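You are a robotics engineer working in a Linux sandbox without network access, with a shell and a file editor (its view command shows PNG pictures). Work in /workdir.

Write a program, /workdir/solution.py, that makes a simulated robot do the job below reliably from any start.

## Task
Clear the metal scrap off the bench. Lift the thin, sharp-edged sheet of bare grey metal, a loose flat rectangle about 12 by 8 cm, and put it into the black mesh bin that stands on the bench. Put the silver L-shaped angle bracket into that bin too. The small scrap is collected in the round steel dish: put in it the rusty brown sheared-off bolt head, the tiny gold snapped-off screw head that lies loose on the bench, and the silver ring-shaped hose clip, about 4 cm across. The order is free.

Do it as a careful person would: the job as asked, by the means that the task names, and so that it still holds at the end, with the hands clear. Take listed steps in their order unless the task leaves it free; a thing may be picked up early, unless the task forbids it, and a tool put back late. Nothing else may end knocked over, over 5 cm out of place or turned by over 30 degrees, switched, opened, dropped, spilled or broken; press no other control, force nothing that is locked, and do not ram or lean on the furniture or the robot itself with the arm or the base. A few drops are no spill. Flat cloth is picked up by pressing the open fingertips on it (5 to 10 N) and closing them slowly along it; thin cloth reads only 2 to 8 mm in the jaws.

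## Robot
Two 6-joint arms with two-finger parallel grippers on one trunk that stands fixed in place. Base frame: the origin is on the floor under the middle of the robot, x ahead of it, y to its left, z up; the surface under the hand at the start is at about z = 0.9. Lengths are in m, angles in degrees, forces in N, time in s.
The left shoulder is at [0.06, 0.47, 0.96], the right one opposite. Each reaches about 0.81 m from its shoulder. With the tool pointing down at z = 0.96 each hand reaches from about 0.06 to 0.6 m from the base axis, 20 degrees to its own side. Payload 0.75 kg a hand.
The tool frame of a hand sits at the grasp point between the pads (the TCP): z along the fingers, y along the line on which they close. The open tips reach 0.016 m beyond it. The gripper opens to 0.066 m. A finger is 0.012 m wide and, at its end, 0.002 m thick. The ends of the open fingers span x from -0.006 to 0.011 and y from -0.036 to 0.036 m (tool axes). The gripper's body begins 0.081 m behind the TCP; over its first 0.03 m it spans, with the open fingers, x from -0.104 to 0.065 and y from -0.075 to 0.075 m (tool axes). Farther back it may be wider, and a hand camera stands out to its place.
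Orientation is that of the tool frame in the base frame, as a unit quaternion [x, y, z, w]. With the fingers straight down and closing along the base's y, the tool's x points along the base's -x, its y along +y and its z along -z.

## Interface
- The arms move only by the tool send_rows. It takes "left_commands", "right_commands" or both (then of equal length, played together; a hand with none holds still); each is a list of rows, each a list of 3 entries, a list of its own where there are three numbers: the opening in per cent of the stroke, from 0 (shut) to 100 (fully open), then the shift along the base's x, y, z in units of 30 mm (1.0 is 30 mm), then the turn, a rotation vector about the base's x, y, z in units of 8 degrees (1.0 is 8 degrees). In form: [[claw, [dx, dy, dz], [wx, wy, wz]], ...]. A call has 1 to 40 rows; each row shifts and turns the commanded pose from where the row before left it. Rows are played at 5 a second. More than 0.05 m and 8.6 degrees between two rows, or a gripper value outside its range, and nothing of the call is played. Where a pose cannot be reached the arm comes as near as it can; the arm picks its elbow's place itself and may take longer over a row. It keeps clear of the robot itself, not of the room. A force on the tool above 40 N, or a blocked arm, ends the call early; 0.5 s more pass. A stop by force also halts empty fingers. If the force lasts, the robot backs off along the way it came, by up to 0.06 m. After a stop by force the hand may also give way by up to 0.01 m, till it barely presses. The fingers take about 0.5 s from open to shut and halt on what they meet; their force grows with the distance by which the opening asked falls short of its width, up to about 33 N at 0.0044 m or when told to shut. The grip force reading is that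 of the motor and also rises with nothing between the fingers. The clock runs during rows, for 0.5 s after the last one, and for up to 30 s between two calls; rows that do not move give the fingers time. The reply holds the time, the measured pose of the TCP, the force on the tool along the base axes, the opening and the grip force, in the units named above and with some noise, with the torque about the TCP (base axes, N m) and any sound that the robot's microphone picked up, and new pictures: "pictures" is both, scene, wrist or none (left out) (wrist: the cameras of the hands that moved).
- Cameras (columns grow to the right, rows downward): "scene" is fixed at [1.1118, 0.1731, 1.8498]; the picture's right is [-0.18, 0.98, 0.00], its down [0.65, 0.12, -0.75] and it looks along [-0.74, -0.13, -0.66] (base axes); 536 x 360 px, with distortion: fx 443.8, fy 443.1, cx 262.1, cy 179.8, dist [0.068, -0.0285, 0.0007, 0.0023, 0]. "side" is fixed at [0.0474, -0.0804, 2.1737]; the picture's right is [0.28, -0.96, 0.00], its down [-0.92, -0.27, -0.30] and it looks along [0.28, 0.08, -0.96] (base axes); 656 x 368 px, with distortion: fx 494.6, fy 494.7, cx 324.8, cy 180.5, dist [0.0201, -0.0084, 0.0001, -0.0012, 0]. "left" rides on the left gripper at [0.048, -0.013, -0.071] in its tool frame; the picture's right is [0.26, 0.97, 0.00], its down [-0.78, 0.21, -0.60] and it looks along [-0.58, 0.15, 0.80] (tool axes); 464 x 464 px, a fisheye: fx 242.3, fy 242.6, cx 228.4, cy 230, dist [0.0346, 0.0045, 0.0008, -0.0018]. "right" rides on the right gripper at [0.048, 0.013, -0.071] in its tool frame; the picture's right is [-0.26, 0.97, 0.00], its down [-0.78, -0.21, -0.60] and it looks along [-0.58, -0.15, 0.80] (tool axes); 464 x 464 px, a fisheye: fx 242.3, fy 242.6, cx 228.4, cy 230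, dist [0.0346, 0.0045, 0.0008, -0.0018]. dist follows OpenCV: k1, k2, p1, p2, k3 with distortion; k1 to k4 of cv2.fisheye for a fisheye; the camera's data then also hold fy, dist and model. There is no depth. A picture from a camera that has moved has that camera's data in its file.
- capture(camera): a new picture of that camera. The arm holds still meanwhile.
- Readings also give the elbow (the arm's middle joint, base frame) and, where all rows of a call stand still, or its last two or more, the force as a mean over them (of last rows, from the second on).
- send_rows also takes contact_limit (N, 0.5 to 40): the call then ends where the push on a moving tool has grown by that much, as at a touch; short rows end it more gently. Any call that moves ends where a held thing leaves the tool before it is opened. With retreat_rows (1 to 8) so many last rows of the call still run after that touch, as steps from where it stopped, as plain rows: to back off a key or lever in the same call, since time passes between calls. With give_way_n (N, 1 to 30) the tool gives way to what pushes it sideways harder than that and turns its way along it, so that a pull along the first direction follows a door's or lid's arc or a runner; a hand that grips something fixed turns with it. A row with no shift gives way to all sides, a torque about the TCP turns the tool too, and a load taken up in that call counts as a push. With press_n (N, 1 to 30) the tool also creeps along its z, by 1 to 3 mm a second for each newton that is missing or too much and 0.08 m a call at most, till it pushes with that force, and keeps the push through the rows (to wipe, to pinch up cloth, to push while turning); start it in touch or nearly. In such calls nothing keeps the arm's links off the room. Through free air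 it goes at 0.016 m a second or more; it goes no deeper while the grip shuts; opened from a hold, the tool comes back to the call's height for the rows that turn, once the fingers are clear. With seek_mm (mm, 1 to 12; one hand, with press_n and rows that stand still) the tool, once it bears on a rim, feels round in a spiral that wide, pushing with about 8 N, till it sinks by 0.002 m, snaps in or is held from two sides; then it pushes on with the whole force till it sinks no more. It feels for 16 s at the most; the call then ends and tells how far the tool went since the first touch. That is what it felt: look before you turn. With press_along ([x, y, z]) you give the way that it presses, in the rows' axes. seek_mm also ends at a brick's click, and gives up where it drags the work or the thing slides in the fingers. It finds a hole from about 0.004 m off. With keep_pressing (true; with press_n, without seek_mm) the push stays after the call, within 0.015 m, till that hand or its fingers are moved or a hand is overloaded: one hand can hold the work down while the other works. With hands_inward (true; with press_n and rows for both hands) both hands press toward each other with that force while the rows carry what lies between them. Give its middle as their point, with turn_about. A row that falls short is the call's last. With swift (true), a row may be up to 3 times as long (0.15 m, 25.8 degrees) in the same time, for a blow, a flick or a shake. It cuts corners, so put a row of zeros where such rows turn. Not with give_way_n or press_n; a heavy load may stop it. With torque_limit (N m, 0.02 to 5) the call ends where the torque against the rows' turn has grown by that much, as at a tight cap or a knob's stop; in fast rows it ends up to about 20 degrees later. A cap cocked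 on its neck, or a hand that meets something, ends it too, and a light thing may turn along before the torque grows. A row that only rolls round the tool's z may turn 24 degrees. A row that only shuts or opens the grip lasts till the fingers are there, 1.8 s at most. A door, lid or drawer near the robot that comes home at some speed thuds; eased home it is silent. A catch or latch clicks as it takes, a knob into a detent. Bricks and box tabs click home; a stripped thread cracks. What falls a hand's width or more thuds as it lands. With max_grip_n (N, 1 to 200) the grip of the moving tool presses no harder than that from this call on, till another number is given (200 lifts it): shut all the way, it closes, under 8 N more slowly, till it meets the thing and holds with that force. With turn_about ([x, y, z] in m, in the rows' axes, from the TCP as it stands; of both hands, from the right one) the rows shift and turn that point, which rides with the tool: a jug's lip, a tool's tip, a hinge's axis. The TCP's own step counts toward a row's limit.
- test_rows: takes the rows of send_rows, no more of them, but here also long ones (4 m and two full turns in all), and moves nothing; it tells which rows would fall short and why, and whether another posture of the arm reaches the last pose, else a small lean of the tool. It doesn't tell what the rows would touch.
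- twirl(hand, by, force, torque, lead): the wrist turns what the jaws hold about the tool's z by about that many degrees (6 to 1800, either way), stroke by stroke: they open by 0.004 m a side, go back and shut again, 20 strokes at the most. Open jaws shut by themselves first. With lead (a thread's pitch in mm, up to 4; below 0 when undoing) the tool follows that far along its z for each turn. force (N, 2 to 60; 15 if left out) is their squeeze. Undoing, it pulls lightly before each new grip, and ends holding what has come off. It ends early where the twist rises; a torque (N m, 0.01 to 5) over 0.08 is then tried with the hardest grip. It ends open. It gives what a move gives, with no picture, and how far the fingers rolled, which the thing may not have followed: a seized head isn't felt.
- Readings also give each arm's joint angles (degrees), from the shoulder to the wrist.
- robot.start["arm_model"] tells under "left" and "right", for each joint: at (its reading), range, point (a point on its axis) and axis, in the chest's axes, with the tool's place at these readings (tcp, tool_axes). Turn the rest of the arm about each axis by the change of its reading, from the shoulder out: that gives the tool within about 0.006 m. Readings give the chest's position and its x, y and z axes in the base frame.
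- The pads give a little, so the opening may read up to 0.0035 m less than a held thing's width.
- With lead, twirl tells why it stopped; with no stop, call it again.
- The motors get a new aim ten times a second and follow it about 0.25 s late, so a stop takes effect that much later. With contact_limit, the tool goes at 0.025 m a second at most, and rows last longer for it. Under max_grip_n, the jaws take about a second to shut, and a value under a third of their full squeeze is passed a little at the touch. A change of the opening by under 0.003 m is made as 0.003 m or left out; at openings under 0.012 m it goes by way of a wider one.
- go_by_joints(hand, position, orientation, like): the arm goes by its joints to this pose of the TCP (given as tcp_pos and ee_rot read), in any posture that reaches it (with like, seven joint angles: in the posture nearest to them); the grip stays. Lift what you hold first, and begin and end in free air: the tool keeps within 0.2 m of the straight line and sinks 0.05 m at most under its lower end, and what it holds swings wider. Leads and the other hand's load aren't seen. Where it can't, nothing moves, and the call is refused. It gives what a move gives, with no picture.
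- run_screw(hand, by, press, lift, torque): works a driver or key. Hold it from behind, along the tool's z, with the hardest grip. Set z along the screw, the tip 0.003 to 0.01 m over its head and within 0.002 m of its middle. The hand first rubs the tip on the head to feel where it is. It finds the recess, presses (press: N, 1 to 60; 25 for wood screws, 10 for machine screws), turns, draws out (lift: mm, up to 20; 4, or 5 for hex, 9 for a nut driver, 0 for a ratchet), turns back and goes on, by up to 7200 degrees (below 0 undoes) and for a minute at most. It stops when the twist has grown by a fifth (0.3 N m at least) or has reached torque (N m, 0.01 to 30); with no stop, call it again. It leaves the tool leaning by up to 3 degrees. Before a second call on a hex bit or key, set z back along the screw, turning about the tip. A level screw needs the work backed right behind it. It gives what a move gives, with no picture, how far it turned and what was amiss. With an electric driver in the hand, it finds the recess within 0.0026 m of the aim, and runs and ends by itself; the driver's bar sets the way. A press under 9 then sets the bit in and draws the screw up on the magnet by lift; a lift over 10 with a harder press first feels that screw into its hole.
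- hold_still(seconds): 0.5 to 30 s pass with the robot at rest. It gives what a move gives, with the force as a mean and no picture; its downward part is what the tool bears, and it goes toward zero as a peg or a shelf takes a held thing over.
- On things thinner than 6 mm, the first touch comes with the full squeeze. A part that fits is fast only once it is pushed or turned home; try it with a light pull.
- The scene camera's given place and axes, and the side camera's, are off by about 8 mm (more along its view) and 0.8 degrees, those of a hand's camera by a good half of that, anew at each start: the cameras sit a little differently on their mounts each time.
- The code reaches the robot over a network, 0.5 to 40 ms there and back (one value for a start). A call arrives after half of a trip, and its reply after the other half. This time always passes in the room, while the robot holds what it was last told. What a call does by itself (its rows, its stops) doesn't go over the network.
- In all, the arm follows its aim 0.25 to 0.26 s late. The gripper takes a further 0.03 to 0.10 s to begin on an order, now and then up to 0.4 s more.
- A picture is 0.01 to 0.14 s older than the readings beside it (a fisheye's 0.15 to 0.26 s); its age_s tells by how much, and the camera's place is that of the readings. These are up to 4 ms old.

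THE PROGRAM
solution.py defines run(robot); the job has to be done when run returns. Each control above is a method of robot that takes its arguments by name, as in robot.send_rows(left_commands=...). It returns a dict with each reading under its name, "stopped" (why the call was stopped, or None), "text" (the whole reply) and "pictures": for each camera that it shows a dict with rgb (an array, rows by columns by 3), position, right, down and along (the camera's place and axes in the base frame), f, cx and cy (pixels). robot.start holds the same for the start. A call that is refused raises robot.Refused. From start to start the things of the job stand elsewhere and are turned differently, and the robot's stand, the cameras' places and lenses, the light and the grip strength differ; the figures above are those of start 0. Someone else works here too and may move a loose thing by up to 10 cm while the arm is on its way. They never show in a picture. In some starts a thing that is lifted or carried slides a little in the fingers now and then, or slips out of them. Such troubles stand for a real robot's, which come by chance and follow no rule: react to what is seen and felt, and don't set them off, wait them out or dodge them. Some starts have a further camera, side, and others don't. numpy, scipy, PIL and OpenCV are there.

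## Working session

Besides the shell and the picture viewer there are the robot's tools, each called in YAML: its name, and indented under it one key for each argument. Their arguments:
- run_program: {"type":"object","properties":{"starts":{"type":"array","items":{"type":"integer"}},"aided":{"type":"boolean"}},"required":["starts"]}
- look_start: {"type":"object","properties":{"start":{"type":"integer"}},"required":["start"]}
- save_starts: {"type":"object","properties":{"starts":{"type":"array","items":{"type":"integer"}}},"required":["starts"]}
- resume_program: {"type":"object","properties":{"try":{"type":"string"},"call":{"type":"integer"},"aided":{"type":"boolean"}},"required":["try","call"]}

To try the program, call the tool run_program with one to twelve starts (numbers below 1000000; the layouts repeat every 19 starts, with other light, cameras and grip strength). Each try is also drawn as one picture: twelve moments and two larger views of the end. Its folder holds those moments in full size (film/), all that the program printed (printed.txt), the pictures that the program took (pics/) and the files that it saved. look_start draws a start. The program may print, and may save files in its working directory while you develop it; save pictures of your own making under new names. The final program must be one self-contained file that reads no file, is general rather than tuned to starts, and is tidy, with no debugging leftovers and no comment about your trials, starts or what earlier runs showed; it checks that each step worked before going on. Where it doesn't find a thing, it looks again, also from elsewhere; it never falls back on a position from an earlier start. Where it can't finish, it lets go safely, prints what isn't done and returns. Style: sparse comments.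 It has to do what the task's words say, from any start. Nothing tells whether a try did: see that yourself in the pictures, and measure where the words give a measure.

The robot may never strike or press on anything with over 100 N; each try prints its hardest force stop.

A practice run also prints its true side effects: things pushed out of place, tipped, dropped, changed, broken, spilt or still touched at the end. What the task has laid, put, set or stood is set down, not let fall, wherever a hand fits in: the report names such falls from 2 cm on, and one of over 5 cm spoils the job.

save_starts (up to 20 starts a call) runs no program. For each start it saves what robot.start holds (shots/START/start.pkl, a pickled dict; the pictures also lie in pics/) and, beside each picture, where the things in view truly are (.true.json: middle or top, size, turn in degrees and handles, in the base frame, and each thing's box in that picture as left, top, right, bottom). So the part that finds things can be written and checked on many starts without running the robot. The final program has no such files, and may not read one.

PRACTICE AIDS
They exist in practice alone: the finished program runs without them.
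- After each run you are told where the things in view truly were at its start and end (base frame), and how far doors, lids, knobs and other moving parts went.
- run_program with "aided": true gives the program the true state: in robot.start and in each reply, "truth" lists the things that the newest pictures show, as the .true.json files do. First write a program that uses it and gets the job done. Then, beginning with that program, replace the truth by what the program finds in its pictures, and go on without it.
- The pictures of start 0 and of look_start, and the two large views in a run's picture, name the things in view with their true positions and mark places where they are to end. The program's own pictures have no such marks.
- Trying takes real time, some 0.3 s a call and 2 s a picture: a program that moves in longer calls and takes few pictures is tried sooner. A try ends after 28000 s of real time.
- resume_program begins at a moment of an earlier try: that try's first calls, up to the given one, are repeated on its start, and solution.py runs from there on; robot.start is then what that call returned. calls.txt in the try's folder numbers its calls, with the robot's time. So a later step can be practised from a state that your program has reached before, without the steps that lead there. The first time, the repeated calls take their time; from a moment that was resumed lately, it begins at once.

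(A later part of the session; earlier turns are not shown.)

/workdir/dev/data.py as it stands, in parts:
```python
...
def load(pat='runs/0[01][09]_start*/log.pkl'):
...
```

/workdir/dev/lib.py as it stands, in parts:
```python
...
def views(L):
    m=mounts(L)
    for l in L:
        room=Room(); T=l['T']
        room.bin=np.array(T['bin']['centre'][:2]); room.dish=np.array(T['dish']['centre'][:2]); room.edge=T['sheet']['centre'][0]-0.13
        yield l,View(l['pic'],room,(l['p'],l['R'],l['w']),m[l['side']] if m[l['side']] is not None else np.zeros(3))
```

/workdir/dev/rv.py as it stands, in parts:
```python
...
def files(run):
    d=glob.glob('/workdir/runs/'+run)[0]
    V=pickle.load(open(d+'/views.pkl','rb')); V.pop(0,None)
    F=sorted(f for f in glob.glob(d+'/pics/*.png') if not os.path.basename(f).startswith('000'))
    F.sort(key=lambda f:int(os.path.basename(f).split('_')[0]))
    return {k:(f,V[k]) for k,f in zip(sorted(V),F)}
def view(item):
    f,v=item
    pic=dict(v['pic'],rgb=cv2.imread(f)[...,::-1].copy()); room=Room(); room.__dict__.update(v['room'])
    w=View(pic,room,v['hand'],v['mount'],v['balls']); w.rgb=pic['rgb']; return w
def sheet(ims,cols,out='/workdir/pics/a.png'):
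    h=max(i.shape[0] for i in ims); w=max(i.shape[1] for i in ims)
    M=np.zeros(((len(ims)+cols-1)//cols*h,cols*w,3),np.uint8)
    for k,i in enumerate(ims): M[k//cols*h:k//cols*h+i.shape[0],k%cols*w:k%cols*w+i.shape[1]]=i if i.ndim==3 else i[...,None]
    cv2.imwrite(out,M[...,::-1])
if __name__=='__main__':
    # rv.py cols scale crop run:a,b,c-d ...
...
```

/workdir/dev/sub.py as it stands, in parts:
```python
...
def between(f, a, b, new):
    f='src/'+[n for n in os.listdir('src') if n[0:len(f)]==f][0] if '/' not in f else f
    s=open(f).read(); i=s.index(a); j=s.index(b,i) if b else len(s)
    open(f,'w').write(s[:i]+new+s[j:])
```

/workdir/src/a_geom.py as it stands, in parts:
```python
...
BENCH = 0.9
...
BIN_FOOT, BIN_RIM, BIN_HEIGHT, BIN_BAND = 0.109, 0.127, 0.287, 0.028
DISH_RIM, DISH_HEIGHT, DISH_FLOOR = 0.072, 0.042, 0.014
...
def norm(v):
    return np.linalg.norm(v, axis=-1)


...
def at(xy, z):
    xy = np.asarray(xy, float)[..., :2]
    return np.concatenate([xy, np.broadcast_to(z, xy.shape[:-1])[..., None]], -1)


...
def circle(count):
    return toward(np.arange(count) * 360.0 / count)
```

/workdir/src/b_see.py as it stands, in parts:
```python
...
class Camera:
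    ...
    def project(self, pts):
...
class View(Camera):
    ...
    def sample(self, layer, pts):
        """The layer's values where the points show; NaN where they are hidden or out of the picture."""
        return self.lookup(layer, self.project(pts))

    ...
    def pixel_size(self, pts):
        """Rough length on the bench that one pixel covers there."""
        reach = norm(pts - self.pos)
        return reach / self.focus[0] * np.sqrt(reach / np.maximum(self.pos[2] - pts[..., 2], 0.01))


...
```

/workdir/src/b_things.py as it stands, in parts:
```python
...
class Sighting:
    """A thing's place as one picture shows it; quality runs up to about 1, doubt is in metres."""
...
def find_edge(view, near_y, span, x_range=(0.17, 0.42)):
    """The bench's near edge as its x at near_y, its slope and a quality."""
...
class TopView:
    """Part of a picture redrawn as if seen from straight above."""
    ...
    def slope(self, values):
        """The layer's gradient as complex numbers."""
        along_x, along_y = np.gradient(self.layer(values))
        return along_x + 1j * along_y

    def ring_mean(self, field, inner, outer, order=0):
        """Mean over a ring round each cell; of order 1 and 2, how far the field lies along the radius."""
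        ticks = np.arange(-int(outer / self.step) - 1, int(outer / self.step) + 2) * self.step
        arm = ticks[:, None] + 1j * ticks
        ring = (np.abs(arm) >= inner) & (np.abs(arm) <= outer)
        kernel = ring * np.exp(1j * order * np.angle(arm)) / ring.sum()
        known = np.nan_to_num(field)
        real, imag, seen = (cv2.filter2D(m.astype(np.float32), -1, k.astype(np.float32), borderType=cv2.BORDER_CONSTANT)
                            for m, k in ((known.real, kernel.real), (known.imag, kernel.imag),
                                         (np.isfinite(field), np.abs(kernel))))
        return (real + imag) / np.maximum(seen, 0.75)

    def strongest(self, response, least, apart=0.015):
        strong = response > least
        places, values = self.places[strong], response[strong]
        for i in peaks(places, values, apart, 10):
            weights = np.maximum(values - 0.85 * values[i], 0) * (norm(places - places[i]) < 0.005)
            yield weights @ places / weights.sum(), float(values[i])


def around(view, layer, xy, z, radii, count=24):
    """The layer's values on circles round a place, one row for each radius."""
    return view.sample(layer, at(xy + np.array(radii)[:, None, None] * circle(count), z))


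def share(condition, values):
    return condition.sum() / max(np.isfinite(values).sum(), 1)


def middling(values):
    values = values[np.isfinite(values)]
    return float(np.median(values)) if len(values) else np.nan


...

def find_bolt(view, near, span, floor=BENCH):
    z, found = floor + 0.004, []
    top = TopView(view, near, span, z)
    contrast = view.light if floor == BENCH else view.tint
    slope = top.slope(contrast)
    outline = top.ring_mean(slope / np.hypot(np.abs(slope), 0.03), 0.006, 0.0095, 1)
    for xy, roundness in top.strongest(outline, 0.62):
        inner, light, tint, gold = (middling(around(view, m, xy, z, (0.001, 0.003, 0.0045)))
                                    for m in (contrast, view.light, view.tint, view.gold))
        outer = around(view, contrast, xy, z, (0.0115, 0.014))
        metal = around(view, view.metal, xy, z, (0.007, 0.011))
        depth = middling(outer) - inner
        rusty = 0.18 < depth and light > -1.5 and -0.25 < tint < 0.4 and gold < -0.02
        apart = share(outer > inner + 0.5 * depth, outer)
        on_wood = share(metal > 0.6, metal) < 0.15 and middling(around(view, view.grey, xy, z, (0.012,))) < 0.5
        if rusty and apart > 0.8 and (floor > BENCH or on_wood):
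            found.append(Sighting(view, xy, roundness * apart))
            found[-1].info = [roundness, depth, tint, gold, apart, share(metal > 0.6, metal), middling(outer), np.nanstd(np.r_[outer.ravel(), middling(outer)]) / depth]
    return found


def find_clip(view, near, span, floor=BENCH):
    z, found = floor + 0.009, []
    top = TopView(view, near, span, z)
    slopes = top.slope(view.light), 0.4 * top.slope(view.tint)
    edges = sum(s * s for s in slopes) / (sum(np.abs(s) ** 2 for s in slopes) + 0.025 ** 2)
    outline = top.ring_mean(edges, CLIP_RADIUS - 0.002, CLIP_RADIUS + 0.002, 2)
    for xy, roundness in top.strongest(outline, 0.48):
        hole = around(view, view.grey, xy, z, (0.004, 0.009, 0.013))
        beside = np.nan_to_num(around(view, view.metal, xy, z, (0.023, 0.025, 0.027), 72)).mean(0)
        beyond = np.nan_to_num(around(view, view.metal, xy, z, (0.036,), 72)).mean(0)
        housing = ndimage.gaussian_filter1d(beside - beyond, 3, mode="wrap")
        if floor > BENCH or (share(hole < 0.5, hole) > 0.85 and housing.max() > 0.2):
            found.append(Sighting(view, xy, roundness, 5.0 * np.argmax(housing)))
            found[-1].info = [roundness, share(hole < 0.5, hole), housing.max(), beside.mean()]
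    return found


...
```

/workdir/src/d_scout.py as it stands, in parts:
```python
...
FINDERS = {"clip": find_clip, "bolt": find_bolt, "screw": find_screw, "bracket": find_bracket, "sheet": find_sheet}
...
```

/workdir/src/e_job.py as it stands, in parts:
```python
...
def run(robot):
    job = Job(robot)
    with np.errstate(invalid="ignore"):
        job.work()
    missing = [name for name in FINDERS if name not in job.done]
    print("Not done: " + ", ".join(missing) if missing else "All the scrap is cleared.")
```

```bash
cd /workdir; f() { grep -v " feel \|check bin" runs/018_start$1/log.txt | grep "^[0-9]"; }; for s in 138 149 139; do echo == $s; f $s | grep -B7 -A5 "PRINT Set" | cut -c1-200 | head -44; done; grep -A25 "TEXT" runs/018_start149/log.txt | grep -i "reach\|short" | cut -c1-400; grep "in dish" runs/018_start{131,139,140,144}/log.txt
```

```text
== 138
51 aim clip [0.3429 0.0933 0.9178] [0.3413, 0.096 ], 0.7, 285
51 miss [ 2.1 -0.5 -0. ]
54 aim clip [0.3427 0.0935 0.9179] [0.3411, 0.0957], 0.71, 285
54 miss [ 1.6 -0.7 -0. ]
55 gentle 0.0396 [ 6.6 -2.3  6. ]
56 grip clip 0.0391 [ 12.3 -10.5  11.1]
57 TEXT time_s: 98.0
57 PRINT Setback: the left arm did not get there stopped in row 6 left hand: the held thing left the tool; the commanded pose is now the measured one.
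64 search left [0.39 0.1  1.07] {'clip': [0.344, 0.105], 0.7}
64 hover clip left 3.0 [0.344 0.104 0.916] 0.0 -105.0 0
67 steady clip [0.3404, 0.1021], 0.79, 275, None
69 steady clip [0.3404, 0.1021], 0.81, 275, None
74 aim clip [0.3425 0.1006 0.9593] [0.3395, 0.1012], 0.81, 275
== 149
13 aim clip [0.4452 0.021  0.9448] [0.4438, 0.019 ], 0.79, 265
16 aim clip [0.4442 0.019  0.9416] [0.4437, 0.019 ], 0.78, 265
30 aim clip [0.4433 0.0186 0.9173] [0.4432, 0.0187], 0.75, 265
30 miss [-0.1 -0.1  0. ]
31 gentle 0.041 [ 0.7 -1.2  1.7]
32 grip clip 0.0405 [ 0.5 -1.2  0.8]
33 TEXT time_s: 43.9
33 PRINT Setback: the left arm did not get there stopped in row 6 left hand: the held thing left the tool; the commanded pose is now the measured one.
37 search left [0.4  0.1  1.07] {'clip': [0.457, 0.035], 0.7}
37 hover clip left 5.4 [0.458 0.036 0.917] 20.0 75.0 0
40 steady clip [0.4536, 0.0327], 0.71, 250, None
42 steady clip [0.4535, 0.0329], 0.73, 250, None
47 aim clip [0.4552 0.0357 0.9495] [0.4517, 0.033 ], 0.68, 250
50 aim clip [0.4514 0.0347 0.9389] [0.4512, 0.033 ], 0.66, 250
66 aim clip [0.4515 0.0345 0.9155] [0.4503, 0.0328], 0.61, 250
66 miss [0.3 0.7 0.1]
67 gentle 0.041 [ 6.9 -5.4  0.3]
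68 grip clip 0.0405 [ 6.2 -5.5  0.2]
69 TEXT time_s: 82.7
69 PRINT Setback: the left arm did not get there out of reach.
97 search left [0.4  0.1  1.07] {}
100 search left [ 0.4  -0.    1.07] {'clip': [0.454, 0.03 ], 0.74}
100 hover clip left 10.6 [0.454 0.03  0.917] 20.0 -98.0 0
103 steady clip [0.452 , 0.0309], 0.79, 245, None
105 steady clip [0.452 , 0.0309], 0.79, 245, None
== 139
193 in dish screw [-0.017, -0.022], 0.93
193 hover bracket right 1.3 [ 0.494 -0.356  0.932] 0.0 -67.0 0
197 steady bracket None
199 steady bracket None
201 steady bracket None
203 steady bracket None
205 steady bracket None
205 PRINT Setback: the bracket is not where it was seen.
208 search right [ 0.5  -0.4   1.07] {'bracket': [ 0.457, -0.357], 0.62}
211 search right [ 0.5  -0.4   1.07] {'bracket': [ 0.46 , -0.359], 0.64}
215 search left [0.42 0.2  1.07] {'bracket': [ 0.46 , -0.359], 0.64}
219 search right [ 0.27 -0.2   1.07] {'bracket': [ 0.46 , -0.359], 0.64}
223 search left [0.42 0.5  1.07] {'bracket': [ 0.46 , -0.359], 0.64}
226 search left [0.35 0.1  1.07] {'bracket': [ 0.46 , -0.359], 0.64}
230 search right [ 0.35 -0.5   1.07] {'bracket': [ 0.439, -0.381], 0.55}
230 hover bracket right 4.1 [ 0.462 -0.378  0.933] 10.0 98.0 0
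233 steady bracket [ 0.4512, -0.3588], 0.5, -176, 'flat'
235 steady bracket [ 0.4512, -0.3588], 0.51, -176, 'flat'
240 aim bracket [ 0.4729 -0.3569  0.9799] None
242 aim bracket [ 0.4728 -0.357   0.9794] None
242 PRINT Setback: the bracket is no longer under the hand.
245 search right [ 0.35 -0.3   1.07] {'bracket': [ 0.451, -0.359], 0.51}
249 search left [0.43 0.5  1.07] {'bracket': [ 0.451, -0.359], 0.51}
252 search left [0.35 0.1  1.07] {'bracket': [ 0.451, -0.359], 0.51}
256 search right [ 0.5  -0.5   1.07] {'bracket': [ 0.451, -0.359], 0.51}
260 search left [0.5  0.3  1.07] {'bracket': [ 0.451, -0.359], 0.51}
left hand out of reach, approached as far as the arm can: row 7 row 7: the arm is stretched; short by 0.005 m and 0.0 degrees
69 PRINT Setback: the left arm did not get there out of reach.
runs/018_start131/log.txt:71 in dish clip None
runs/018_start131/log.txt:74 in dish clip None
runs/018_start131/log.txt:77 in dish clip [ 0.014, -0.005], 0.66
runs/018_start131/log.txt:131 in dish bolt [-0.035,  0.018], 0.79
runs/018_start131/log.txt:184 in dish screw [-0.029, -0.022], 0.93
runs/018_start139/log.txt:79 in dish clip [ 0.022, -0.002], 0.49
runs/018_start139/log.txt:133 in dish bolt [-0.019,  0.021], 0.81
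runs/018_start139/log.txt:193 in dish screw [-0.017, -0.022], 0.93
runs/018_start140/log.txt:97 in dish clip None
runs/018_start140/log.txt:100 in dish clip [ 0.014, -0.01 ], 0.52
runs/018_start140/log.txt:151 in dish bolt [-0.023,  0.015], 0.8
runs/018_start140/log.txt:201 in dish screw [-0.025, -0.025], 0.66
runs/018_start144/log.txt:71 in dish clip [ 0.02 , -0.004], 0.48
runs/018_start144/log.txt:122 in dish bolt [-0.021,  0.015], 0.81
runs/018_start144/log.txt:173 in dish screw [-0.024, -0.024], 0.72
```

```bash
cd /workdir && grep -v " feel \|check bin" runs/018_start151/log.txt | grep "'bolt'\|PRINT\|hover bolt\|steady bolt" | cut -c1-120 | tail -32; python dev/rv.py 5 0.7 0 018_start151:7,15,39,53,185 018_start139:197,208,233,240,262-275 018_start138:54 018_start149:30,66
```

```text
507 steady bolt None
509 steady bolt None
509 PRINT Setback: the bolt is not where it was seen.
561 PRINT Setback: the bolt or its container was not found.
568 search right [ 0.57 -0.2   1.07] {'bolt': [ 0.73 , -0.099], 0.75}
572 search left [0.34 0.3  1.07] {'bolt': [ 0.73 , -0.099], 0.75}
576 search right [ 0.57 -0.5   1.07] {'bolt': [ 0.73 , -0.099], 0.75}
580 search left [0.42 0.6  1.07] {'bolt': [ 0.73 , -0.099], 0.75}
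584 search right [ 0.34 -0.3   1.07] {'bolt': [ 0.73 , -0.099], 0.75}
588 search left [0.49 0.4  1.07] {'bolt': [ 0.73 , -0.099], 0.75}
592 search right [ 0.27 -0.    1.07] {'bolt': [ 0.73 , -0.099], 0.75}
596 search left [0.27 0.5  1.07] {'bolt': [ 0.73 , -0.099], 0.75}
600 search right [ 0.42 -0.5   1.07] {'bolt': [ 0.73 , -0.099], 0.75}
603 search right [ 0.49 -0.2   1.07] {'bolt': [ 0.73 , -0.099], 0.75}
607 search left [0.57 0.5  1.07] {'bolt': [ 0.73 , -0.099], 0.75}
611 search right [ 0.49 -0.6   1.07] {'bolt': [ 0.73 , -0.099], 0.75}
615 search left [0.27 0.2  1.07] {'bolt': [ 0.73 , -0.099], 0.75}
615 PRINT Setback: no hand gets at the bolt.
627 search right [ 0.49 -0.2   1.07] {'bolt': [ 0.728, -0.103], 0.76}
631 search left [0.42 0.5  1.07] {'bolt': [ 0.728, -0.103], 0.76}
635 search right [ 0.34 -0.5   1.07] {'bolt': [ 0.728, -0.103], 0.76}
638 search right [ 0.34 -0.1   1.07] {'bolt': [ 0.728, -0.103], 0.76}
642 search left [0.42 0.4  1.07] {'bolt': [ 0.728, -0.103], 0.76}
646 search right [ 0.42 -0.4   1.07] {'bolt': [ 0.728, -0.103], 0.76}
649 search right [ 0.49 -0.2   1.07] {'bolt': [ 0.728, -0.103], 0.76}
653 search left [0.27 0.1  1.07] {'bolt': [ 0.728, -0.103], 0.76}
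656 search left [0.49 0.6  1.07] {'bolt': [ 0.728, -0.103], 0.76}
660 search right [ 0.49 -0.6   1.07] {'bolt': [ 0.728, -0.103], 0.76}
664 search left [0.34 0.3  1.07] {'bolt': [ 0.728, -0.103], 0.76}
667 search left [0.34 0.5  1.07] {'bolt': [ 0.728, -0.103], 0.76}
667 PRINT Setback: no hand gets at the bolt.
668 PRINT Not done: bolt
```

View /workdir/pics/a.png

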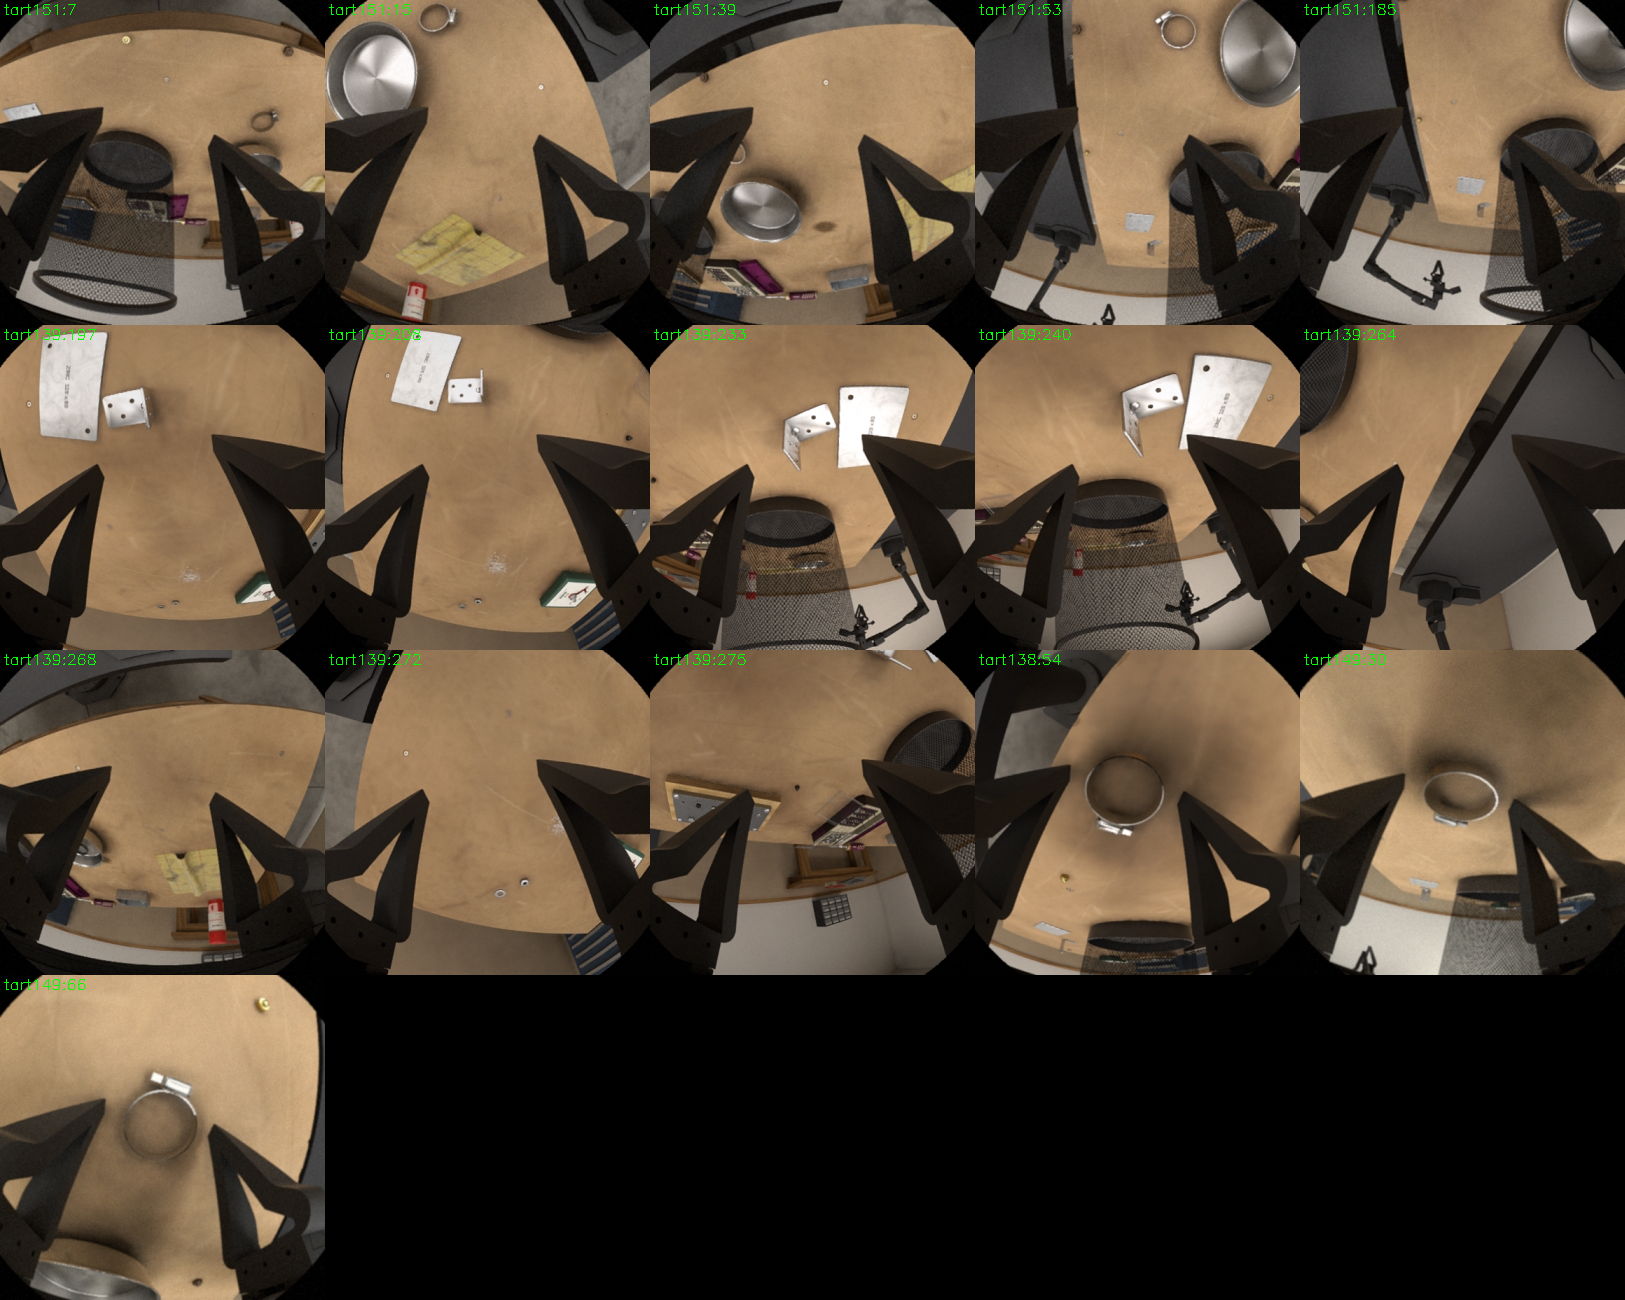

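```bash
cd /workdir/dev && cat > t16.py <<'EOF'
from rv import *
import warnings; warnings.simplefilter('ignore')
ims=[]
F=files('018_start151')
c=np.array([0.255,0.357])
for k in F:
    if F[k][1]['hand'] is None: continue
    v=view(F[k])
    p=at(c,0.904)
    if not np.isfinite(v.sample(v.light,p[None]))[0] or v.pixel_size(p)>0.002: continue
    top=TopView(v,c,0.035,BENCH+0.004)
    sl=top.slope(v.light); o=top.ring_mean(sl/np.hypot(np.abs(sl),0.03),0.006,0.0095,1)
    r=find_bolt(v,c,0.06)
    print(k,v.hand[0],round(v.pixel_size(p)*1e3,2),'round %.2f'%o.max(),[(s.xy,round(s.quality,2)) for s in r], np.round(find_edge(v,c[1],0.1,(0.2,0.3)),3), round(v.room.edge,3))
    im=cv2.remap(v.rgb,top.uv.astype(np.float32),None,cv2.INTER_LINEAR)[::-1,::-1]
    im=cv2.resize(im,None,fx=2.5,fy=2.5,interpolation=cv2.INTER_CUBIC); cv2.putText(im,str(k),(2,12),0,0.45,(0,255,0),1); ims.append(im)
sheet(ims,9)
EOF
python t16.py; grep -A22 "69 TEXT" ../runs/018_start149/log.txt | cut -c1-250
```

```text
7 [0.268 0.2   1.068] 1.22 round 0.70 [] [0.254 0.007 0.912] 0.248
39 [0.343 0.499 1.069] 1.31 round 0.58 [] [0.252 0.002 0.928] 0.249
53 [0.343 0.301 1.069] 1.06 round 0.66 [] [ 0.256 -0.008  0.837] 0.25
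128 [0.269 0.2   1.069] 1.22 round 0.71 [] [0.254 0.005 0.92 ] 0.25
147 [0.416 0.4   1.064] 1.25 round 0.61 [] [ 0.257 -0.005  0.93 ] 0.25
169 [0.492 0.401 1.064] 1.62 round 0.72 [] [ 0.257 -0.013  0.906] 0.25
177 [0.344 0.5   1.069] 1.31 round 0.59 [] [0.252 0.005 0.94 ] 0.25
204 [0.269 0.201 1.069] 1.22 round 0.71 [] [0.254 0.007 0.919] 0.25
226 [0.415 0.401 1.064] 1.25 round 0.68 [] [ 0.257 -0.004  0.929] 0.25
253 [0.258 0.147 0.99 ] 1.46 round 0.73 [] [0.253 0.005 0.898] 0.25
255 [0.258 0.147 0.99 ] 1.46 round 0.78 [] [ 0.252 -0.     0.9  ] 0.25
501 [0.267 0.362 0.991] 0.68 round 0.60 [] [0.251 0.008 0.95 ] 0.249
503 [0.267 0.362 0.991] 0.67 round 0.60 [] [0.251 0.007 0.951] 0.249
505 [0.267 0.362 0.991] 0.67 round 0.57 [] [0.251 0.008 0.952] 0.249
507 [0.267 0.362 0.991] 0.67 round 0.60 [] [0.251 0.008 0.95 ] 0.249
509 [0.267 0.362 0.991] 0.67 round 0.58 [] [0.251 0.008 0.95 ] 0.249
512 [0.269 0.301 1.058] 0.95 round 0.68 [] [0.253 0.007 0.954] 0.249
520 [0.342 0.401 1.068] 1.0 round 0.53 [] [ 0.249 -0.053  0.984] 0.249
534 [0.417 0.403 1.065] 1.28 round 0.65 [] [ 0.255 -0.006  0.933] 0.249
561 [0.415 0.499 1.063] 1.46 round 0.67 [] [ 0.256 -0.006  0.9  ] 0.25
596 [0.271 0.501 1.066] 1.17 round 0.66 [] [0.249 0.005 0.926] 0.25
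623 [0.267 0.201 1.066] 1.21 round 0.71 [] [0.254 0.005 0.921] 0.25
642 [0.415 0.401 1.064] 1.25 round 0.64 [] [ 0.256 -0.006  0.931] 0.25
667 [0.342 0.498 1.064] 1.29 round 0.58 [] [0.252 0.005 0.924] 0.25
69 TEXT time_s: 82.7
left_tcp_pos: [0.4523, 0.034, 1.0001]
left_ee_rot: [-0.598, 0.786, -0.085, -0.132]
left_ft_force: [-10.6, 8.2, -2.1]
left_wrist_torque: [-0.2, -0.35, 0.1]
left_grip_width: 0.0405
left_grasp_force: 26.9
left_joint angles: [42.4, 54.4, 0.0, 15.3, 17.1, 102.6, 121.9]
left_elbow: [0.2658, 0.2821, 1.0861]
left hand out of reach, approached as far as the arm can: row 7 row 7: the arm is stretched; short by 0.005 m and 0.0 degrees
right_tcp_pos: [0.3002, -0.4701, 1.158]
right_ee_rot: [-0.001, 1.0, -0.001, -0.005]
right_ft_force: [1.3, -0.4, 0.2]
right_wrist_torque: [0.05, -0.02, 0.03]
right_grip_width: 0.0659
right_grasp_force: 0.1
right_joint angles: [0.1, -19.2, 0.0, 90.7, -0.1, 109.1, -0.1]
right_elbow: [0.0182, -0.47, 1.2628]
left joints allow a turn about the tool's z of: [290.0, -50.0]
chest position: [0.0, 0.0, 0.9599]
chest axes: [[1.0, 0.0, 0.0], [0.0, 1.0, 0.0], [0.0, 0.0, 1.0]] [0.45298549 0.0335393  0.99742922] [0.4523 0.034  1.0001]
69 PRINT Setback: the left arm did not get there out of reach.
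71 feel 24.2 [ -21.  -939.8    2.8] [ 2.1 -1.   0. ]
```

View /workdir/pics/a.png

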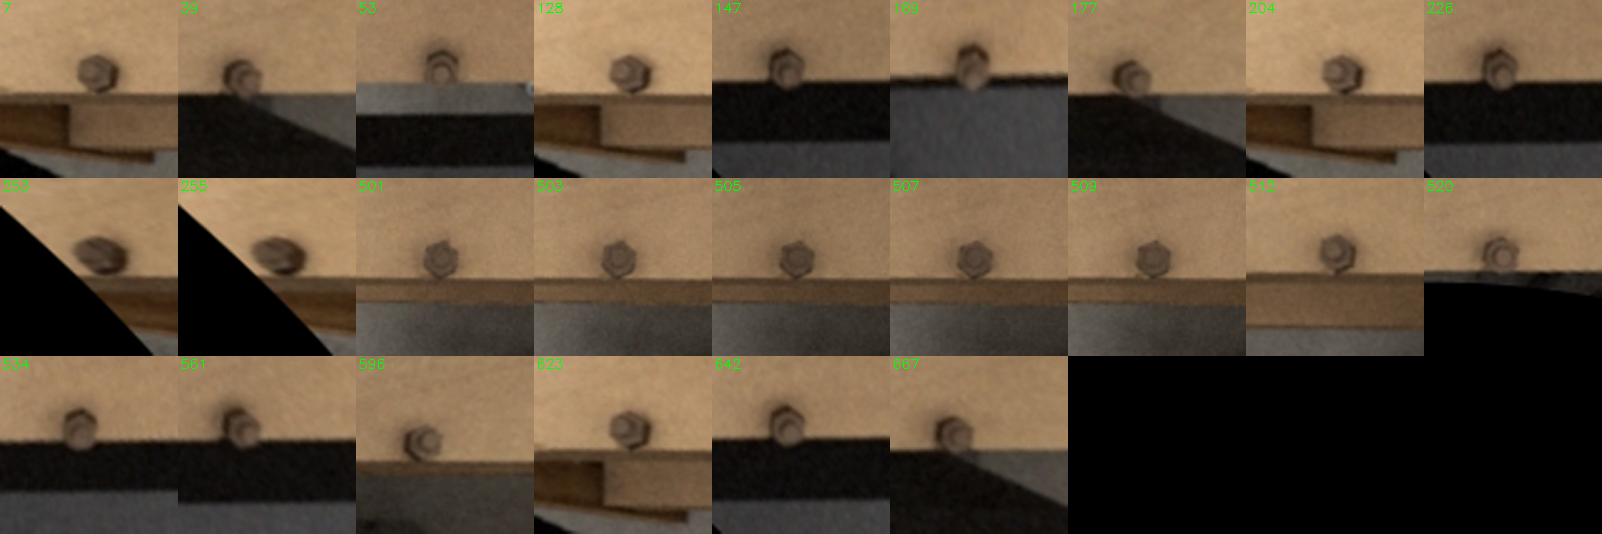

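```bash
cd /workdir && python - <<'EOF'
import sys; sys.path.insert(0,'/workdir/dev'); from sub import *
sub('b_t','''    def ring_mean(self, field, inner, outer, order=0):''','''    def ring_mean(self, field, inner, outer, order=0, sector=360):''')
sub('b_t','''ring = (np.abs(arm) >= inner) & (np.abs(arm) <= outer)''','''ring = (np.abs(arm) >= inner) & (np.abs(arm) <= outer) & (np.abs(np.angle(arm, True)) <= sector / 2)''')
between('b_t','def find_bolt','def find_clip','''def find_bolt(view, near, span, floor=BENCH):
    z, found = floor + 0.004, []
    top = TopView(view, near, span, z)
    contrast = view.light if floor == BENCH else view.tint
    slope = top.slope(contrast)
    whole, far_side = (top.ring_mean(slope / np.hypot(np.abs(slope), 0.03), 0.006, 0.0095, 1, sector)
                       for sector in (360, 230))
    brink = view.room.edge + 0.028
    for xy, roundness in top.strongest(np.where(top.places[..., 0] < brink, far_side, whole), 0.62):
        inner, light, tint, gold = (middling(around(view, m, xy, z, (0.001, 0.003, 0.0045)))
                                    for m in (contrast, view.light, view.tint, view.gold))
        on_top = (circle(24)[:, 0] > -0.1) | (xy[0] > brink)
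        outer, metal, grey = (around(view, m, xy, z, radii)[:, on_top] for m, radii in (
            (contrast, (0.0115, 0.014)), (view.metal, (0.007, 0.011)), (view.grey, (0.012,))))
        depth = middling(outer) - inner
        rusty = 0.18 < depth and light > -1.5 and -0.25 < tint < 0.4 and gold < -0.02
        apart = share(outer > inner + 0.5 * depth, outer)
        on_wood = share(metal > 0.6, metal) < 0.15 and middling(grey) < 0.5
        if rusty and apart > 0.8 and (floor > BENCH or on_wood):
            found.append(Sighting(view, xy, roundness * apart))
            found[-1].info = [roundness, depth, tint, gold, apart, light, middling(outer)]
    return found


''')
EOF
cd dev && cat > t17.py <<'EOF'
from rv import *
import warnings,re; warnings.simplefilter('ignore')
from multiprocessing import Pool
name=sys.argv[1]
def one(run):
    F=files(run); out=[]; last=None
    for k in F:
        if F[k][1]['hand'] is None: continue
        if last is not None and norm(last-F[k][1]['hand'][0])<0.002: continue
        last=F[k][1]['hand'][0]
        v=view(F[k])
        r=FINDERS[name](v,v.hand[0],0.25)
        r=[s for s in r if s.xy[0]>v.room.edge-0.01-s.doubt and (v.room.bin is None or norm(s.xy-v.room.bin)>BIN_FOOT-0.01) and (v.room.dish is None or norm(s.xy-v.room.dish)>DISH_RIM-0.005)]
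        for s in r:
            p=at(s.xy,0.903); uv=v.project(p)
            n=int(min(120,max(24,(0.04 if name in('bolt','screw') else 0.1)*v.focus[0]/norm(p-v.pos))))
            im=cv2.resize(cv2.getRectSubPix(v.rgb,(n,n),tuple(map(float,uv))),(64,64),interpolation=cv2.INTER_CUBIC)
            cv2.putText(im,f'{run[-3:]}/{k}',(1,9),0,0.33,(0,255,0),1); cv2.putText(im,'%.2f'%s.quality,(1,61),0,0.33,(0,255,0),1); out.append((im,run,k,s.xy,s.quality,s.info))
    return out
if __name__=='__main__':
    runs=[os.path.basename(d) for a in sys.argv[2:] for d in sorted(glob.glob('/workdir/runs/'+a+'*')) if os.path.exists(d+'/views.pkl')]
    cv2.setNumThreads(1)
    R=sum(Pool(os.cpu_count()).map(one,runs),[])
    pickle.dump(R,open('/tmp/t17.pkl','wb'))
    sheet([r[0] for r in R],26); print(len(R))
EOF
nproc; time OMP_NUM_THREADS=1 OPENBLAS_NUM_THREADS=1 python t17.py bolt 017 018
```

```text
2
178
real	3m11.662s
user	4m10.868s
sys	0m18.280s
```

View /workdir/pics/a.png

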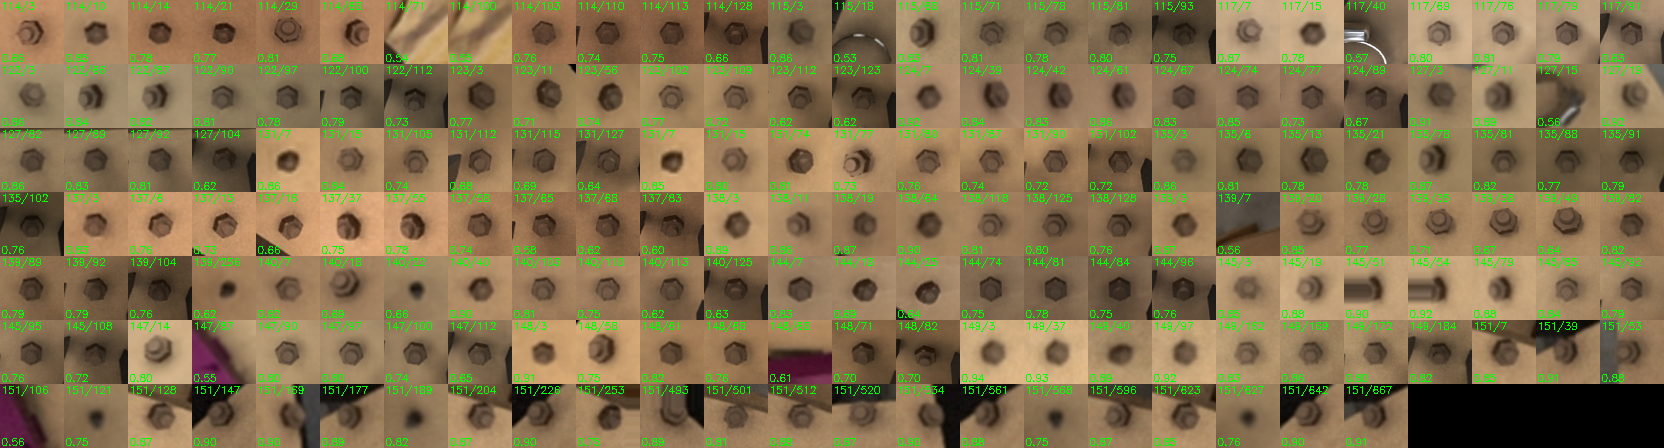

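```bash
cd /workdir/dev && cat > t16.py <<'EOF'
from rv import *
import warnings; warnings.simplefilter('ignore')
R=pickle.load(open('/tmp/t17.pkl','rb'))
rows=[]
for im,run,k,xy,q,info in R:
    v=view(files(run)[k])
    prof=np.nanmedian(around(v,v.light,xy,0.904,(0.001,0.002,0.004,0.0055,0.007,0.013)),1)
    d=prof[-1]-prof[:-1]
    rows.append((d[3]/d[:2].mean(),run[-3:],k,xy,round(q,2),d,np.array(info)[2:4],round(v.pixel_size(at(xy,.9))*1e3,1)))
rows.sort(key=lambda r:r[0])
for r in rows[:24]: print('%.2f'%r[0],*r[1:])
print(np.percentile([r[0] for r in rows],[20,50,80]))
EOF
python t16.py
```

```text
0.32 140 22 [ 0.721 -0.112] 0.66 [1.355 1.307 0.831 0.421 0.165] [-0.071 -0.021] 2.0
0.36 151 121 [ 0.73 -0.1 ] 0.75 [1.127 1.053 0.691 0.391 0.181] [-0.053 -0.022] 1.7
0.36 151 189 [ 0.724 -0.107] 0.82 [1.256 1.164 0.777 0.435 0.218] [-0.111 -0.043] 1.9
0.36 151 627 [ 0.728 -0.103] 0.76 [1.022 0.913 0.609 0.349 0.164] [-0.082 -0.027] 2.2
0.37 151 568 [ 0.73  -0.099] 0.75 [1.043 0.994 0.707 0.38  0.174] [ 0.073 -0.03 ] 1.7
0.43 117 40 [0.276 0.236] 0.57 [0.361 0.343 0.269 0.15  0.165] [-0.016 -0.022] 0.4
0.55 151 106 [0.763 0.256] 0.56 [0.628 0.592 0.443 0.338 0.193] [ 0.165 -0.684] 2.1
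0.60 148 68 [0.673 0.005] 0.61 [0.283 0.275 0.229 0.168 0.121] [ 0.075 -0.467] 2.1
0.60 139 256 [ 0.725 -0.351] 0.62 [1.048 0.951 0.779 0.601 0.272] [-0.065 -0.03 ] 2.0
0.63 147 87 [0.752 0.063] 0.55 [0.618 0.579 0.492 0.376 0.191] [ 0.361 -0.998] 2.1
0.70 145 19 [0.3   0.133] 0.88 [0.678 0.646 0.494 0.464 0.344] [ 0.106 -0.054] 1.1
0.70 114 100 [0.702 0.339] 0.55 [0.292 0.277 0.234 0.2   0.155] [ 0.245 -0.028] 2.3
0.72 114 71 [0.696 0.337] 0.54 [0.294 0.275 0.232 0.205 0.155] [ 0.348 -0.057] 2.3
0.73 114 3 [0.331 0.086] 0.66 [0.547 0.484 0.321 0.376 0.387] [ 0.144 -0.075] 1.2
0.75 151 596 [0.255 0.366] 0.87 [0.582 0.555 0.458 0.425 0.325] [ 0.097 -0.067] 1.2
0.75 135 78 [0.333 0.208] 0.87 [0.824 0.807 0.9   0.611 0.34 ] [-0.182 -0.03 ] 1.1
0.75 140 18 [0.321 0.353] 0.69 [0.544 0.59  0.702 0.427 0.238] [-0.01  -0.064] 1.3
0.76 138 11 [0.405 0.303] 0.86 [0.616 0.544 0.491 0.44  0.333] [ 0.082 -0.08 ] 1.2
0.77 139 38 [0.393 0.304] 0.67 [0.733 0.609 0.421 0.514 0.52 ] [ 0.087 -0.063] 0.6
0.78 115 81 [0.292 0.208] 0.8 [0.651 0.594 0.52  0.484 0.38 ] [ 0.063 -0.055] 0.5
0.80 135 91 [0.336 0.206] 0.79 [0.577 0.613 0.524 0.475 0.38 ] [ 0.01  -0.049] 0.5
0.83 115 18 [0.261 0.034] 0.53 [0.288 0.258 0.259 0.226 0.186] [ 0.021 -0.033] 0.5
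0.83 127 19 [0.314 0.204] 0.92 [0.642 0.57  0.577 0.504 0.366] [ 0.069 -0.072] 1.2
0.83 144 25 [0.289 0.376] 0.64 [1.005 0.871 0.839 0.782 0.524] [-0.214 -0.077] 1.2
[0.95  1.132 1.311]
```

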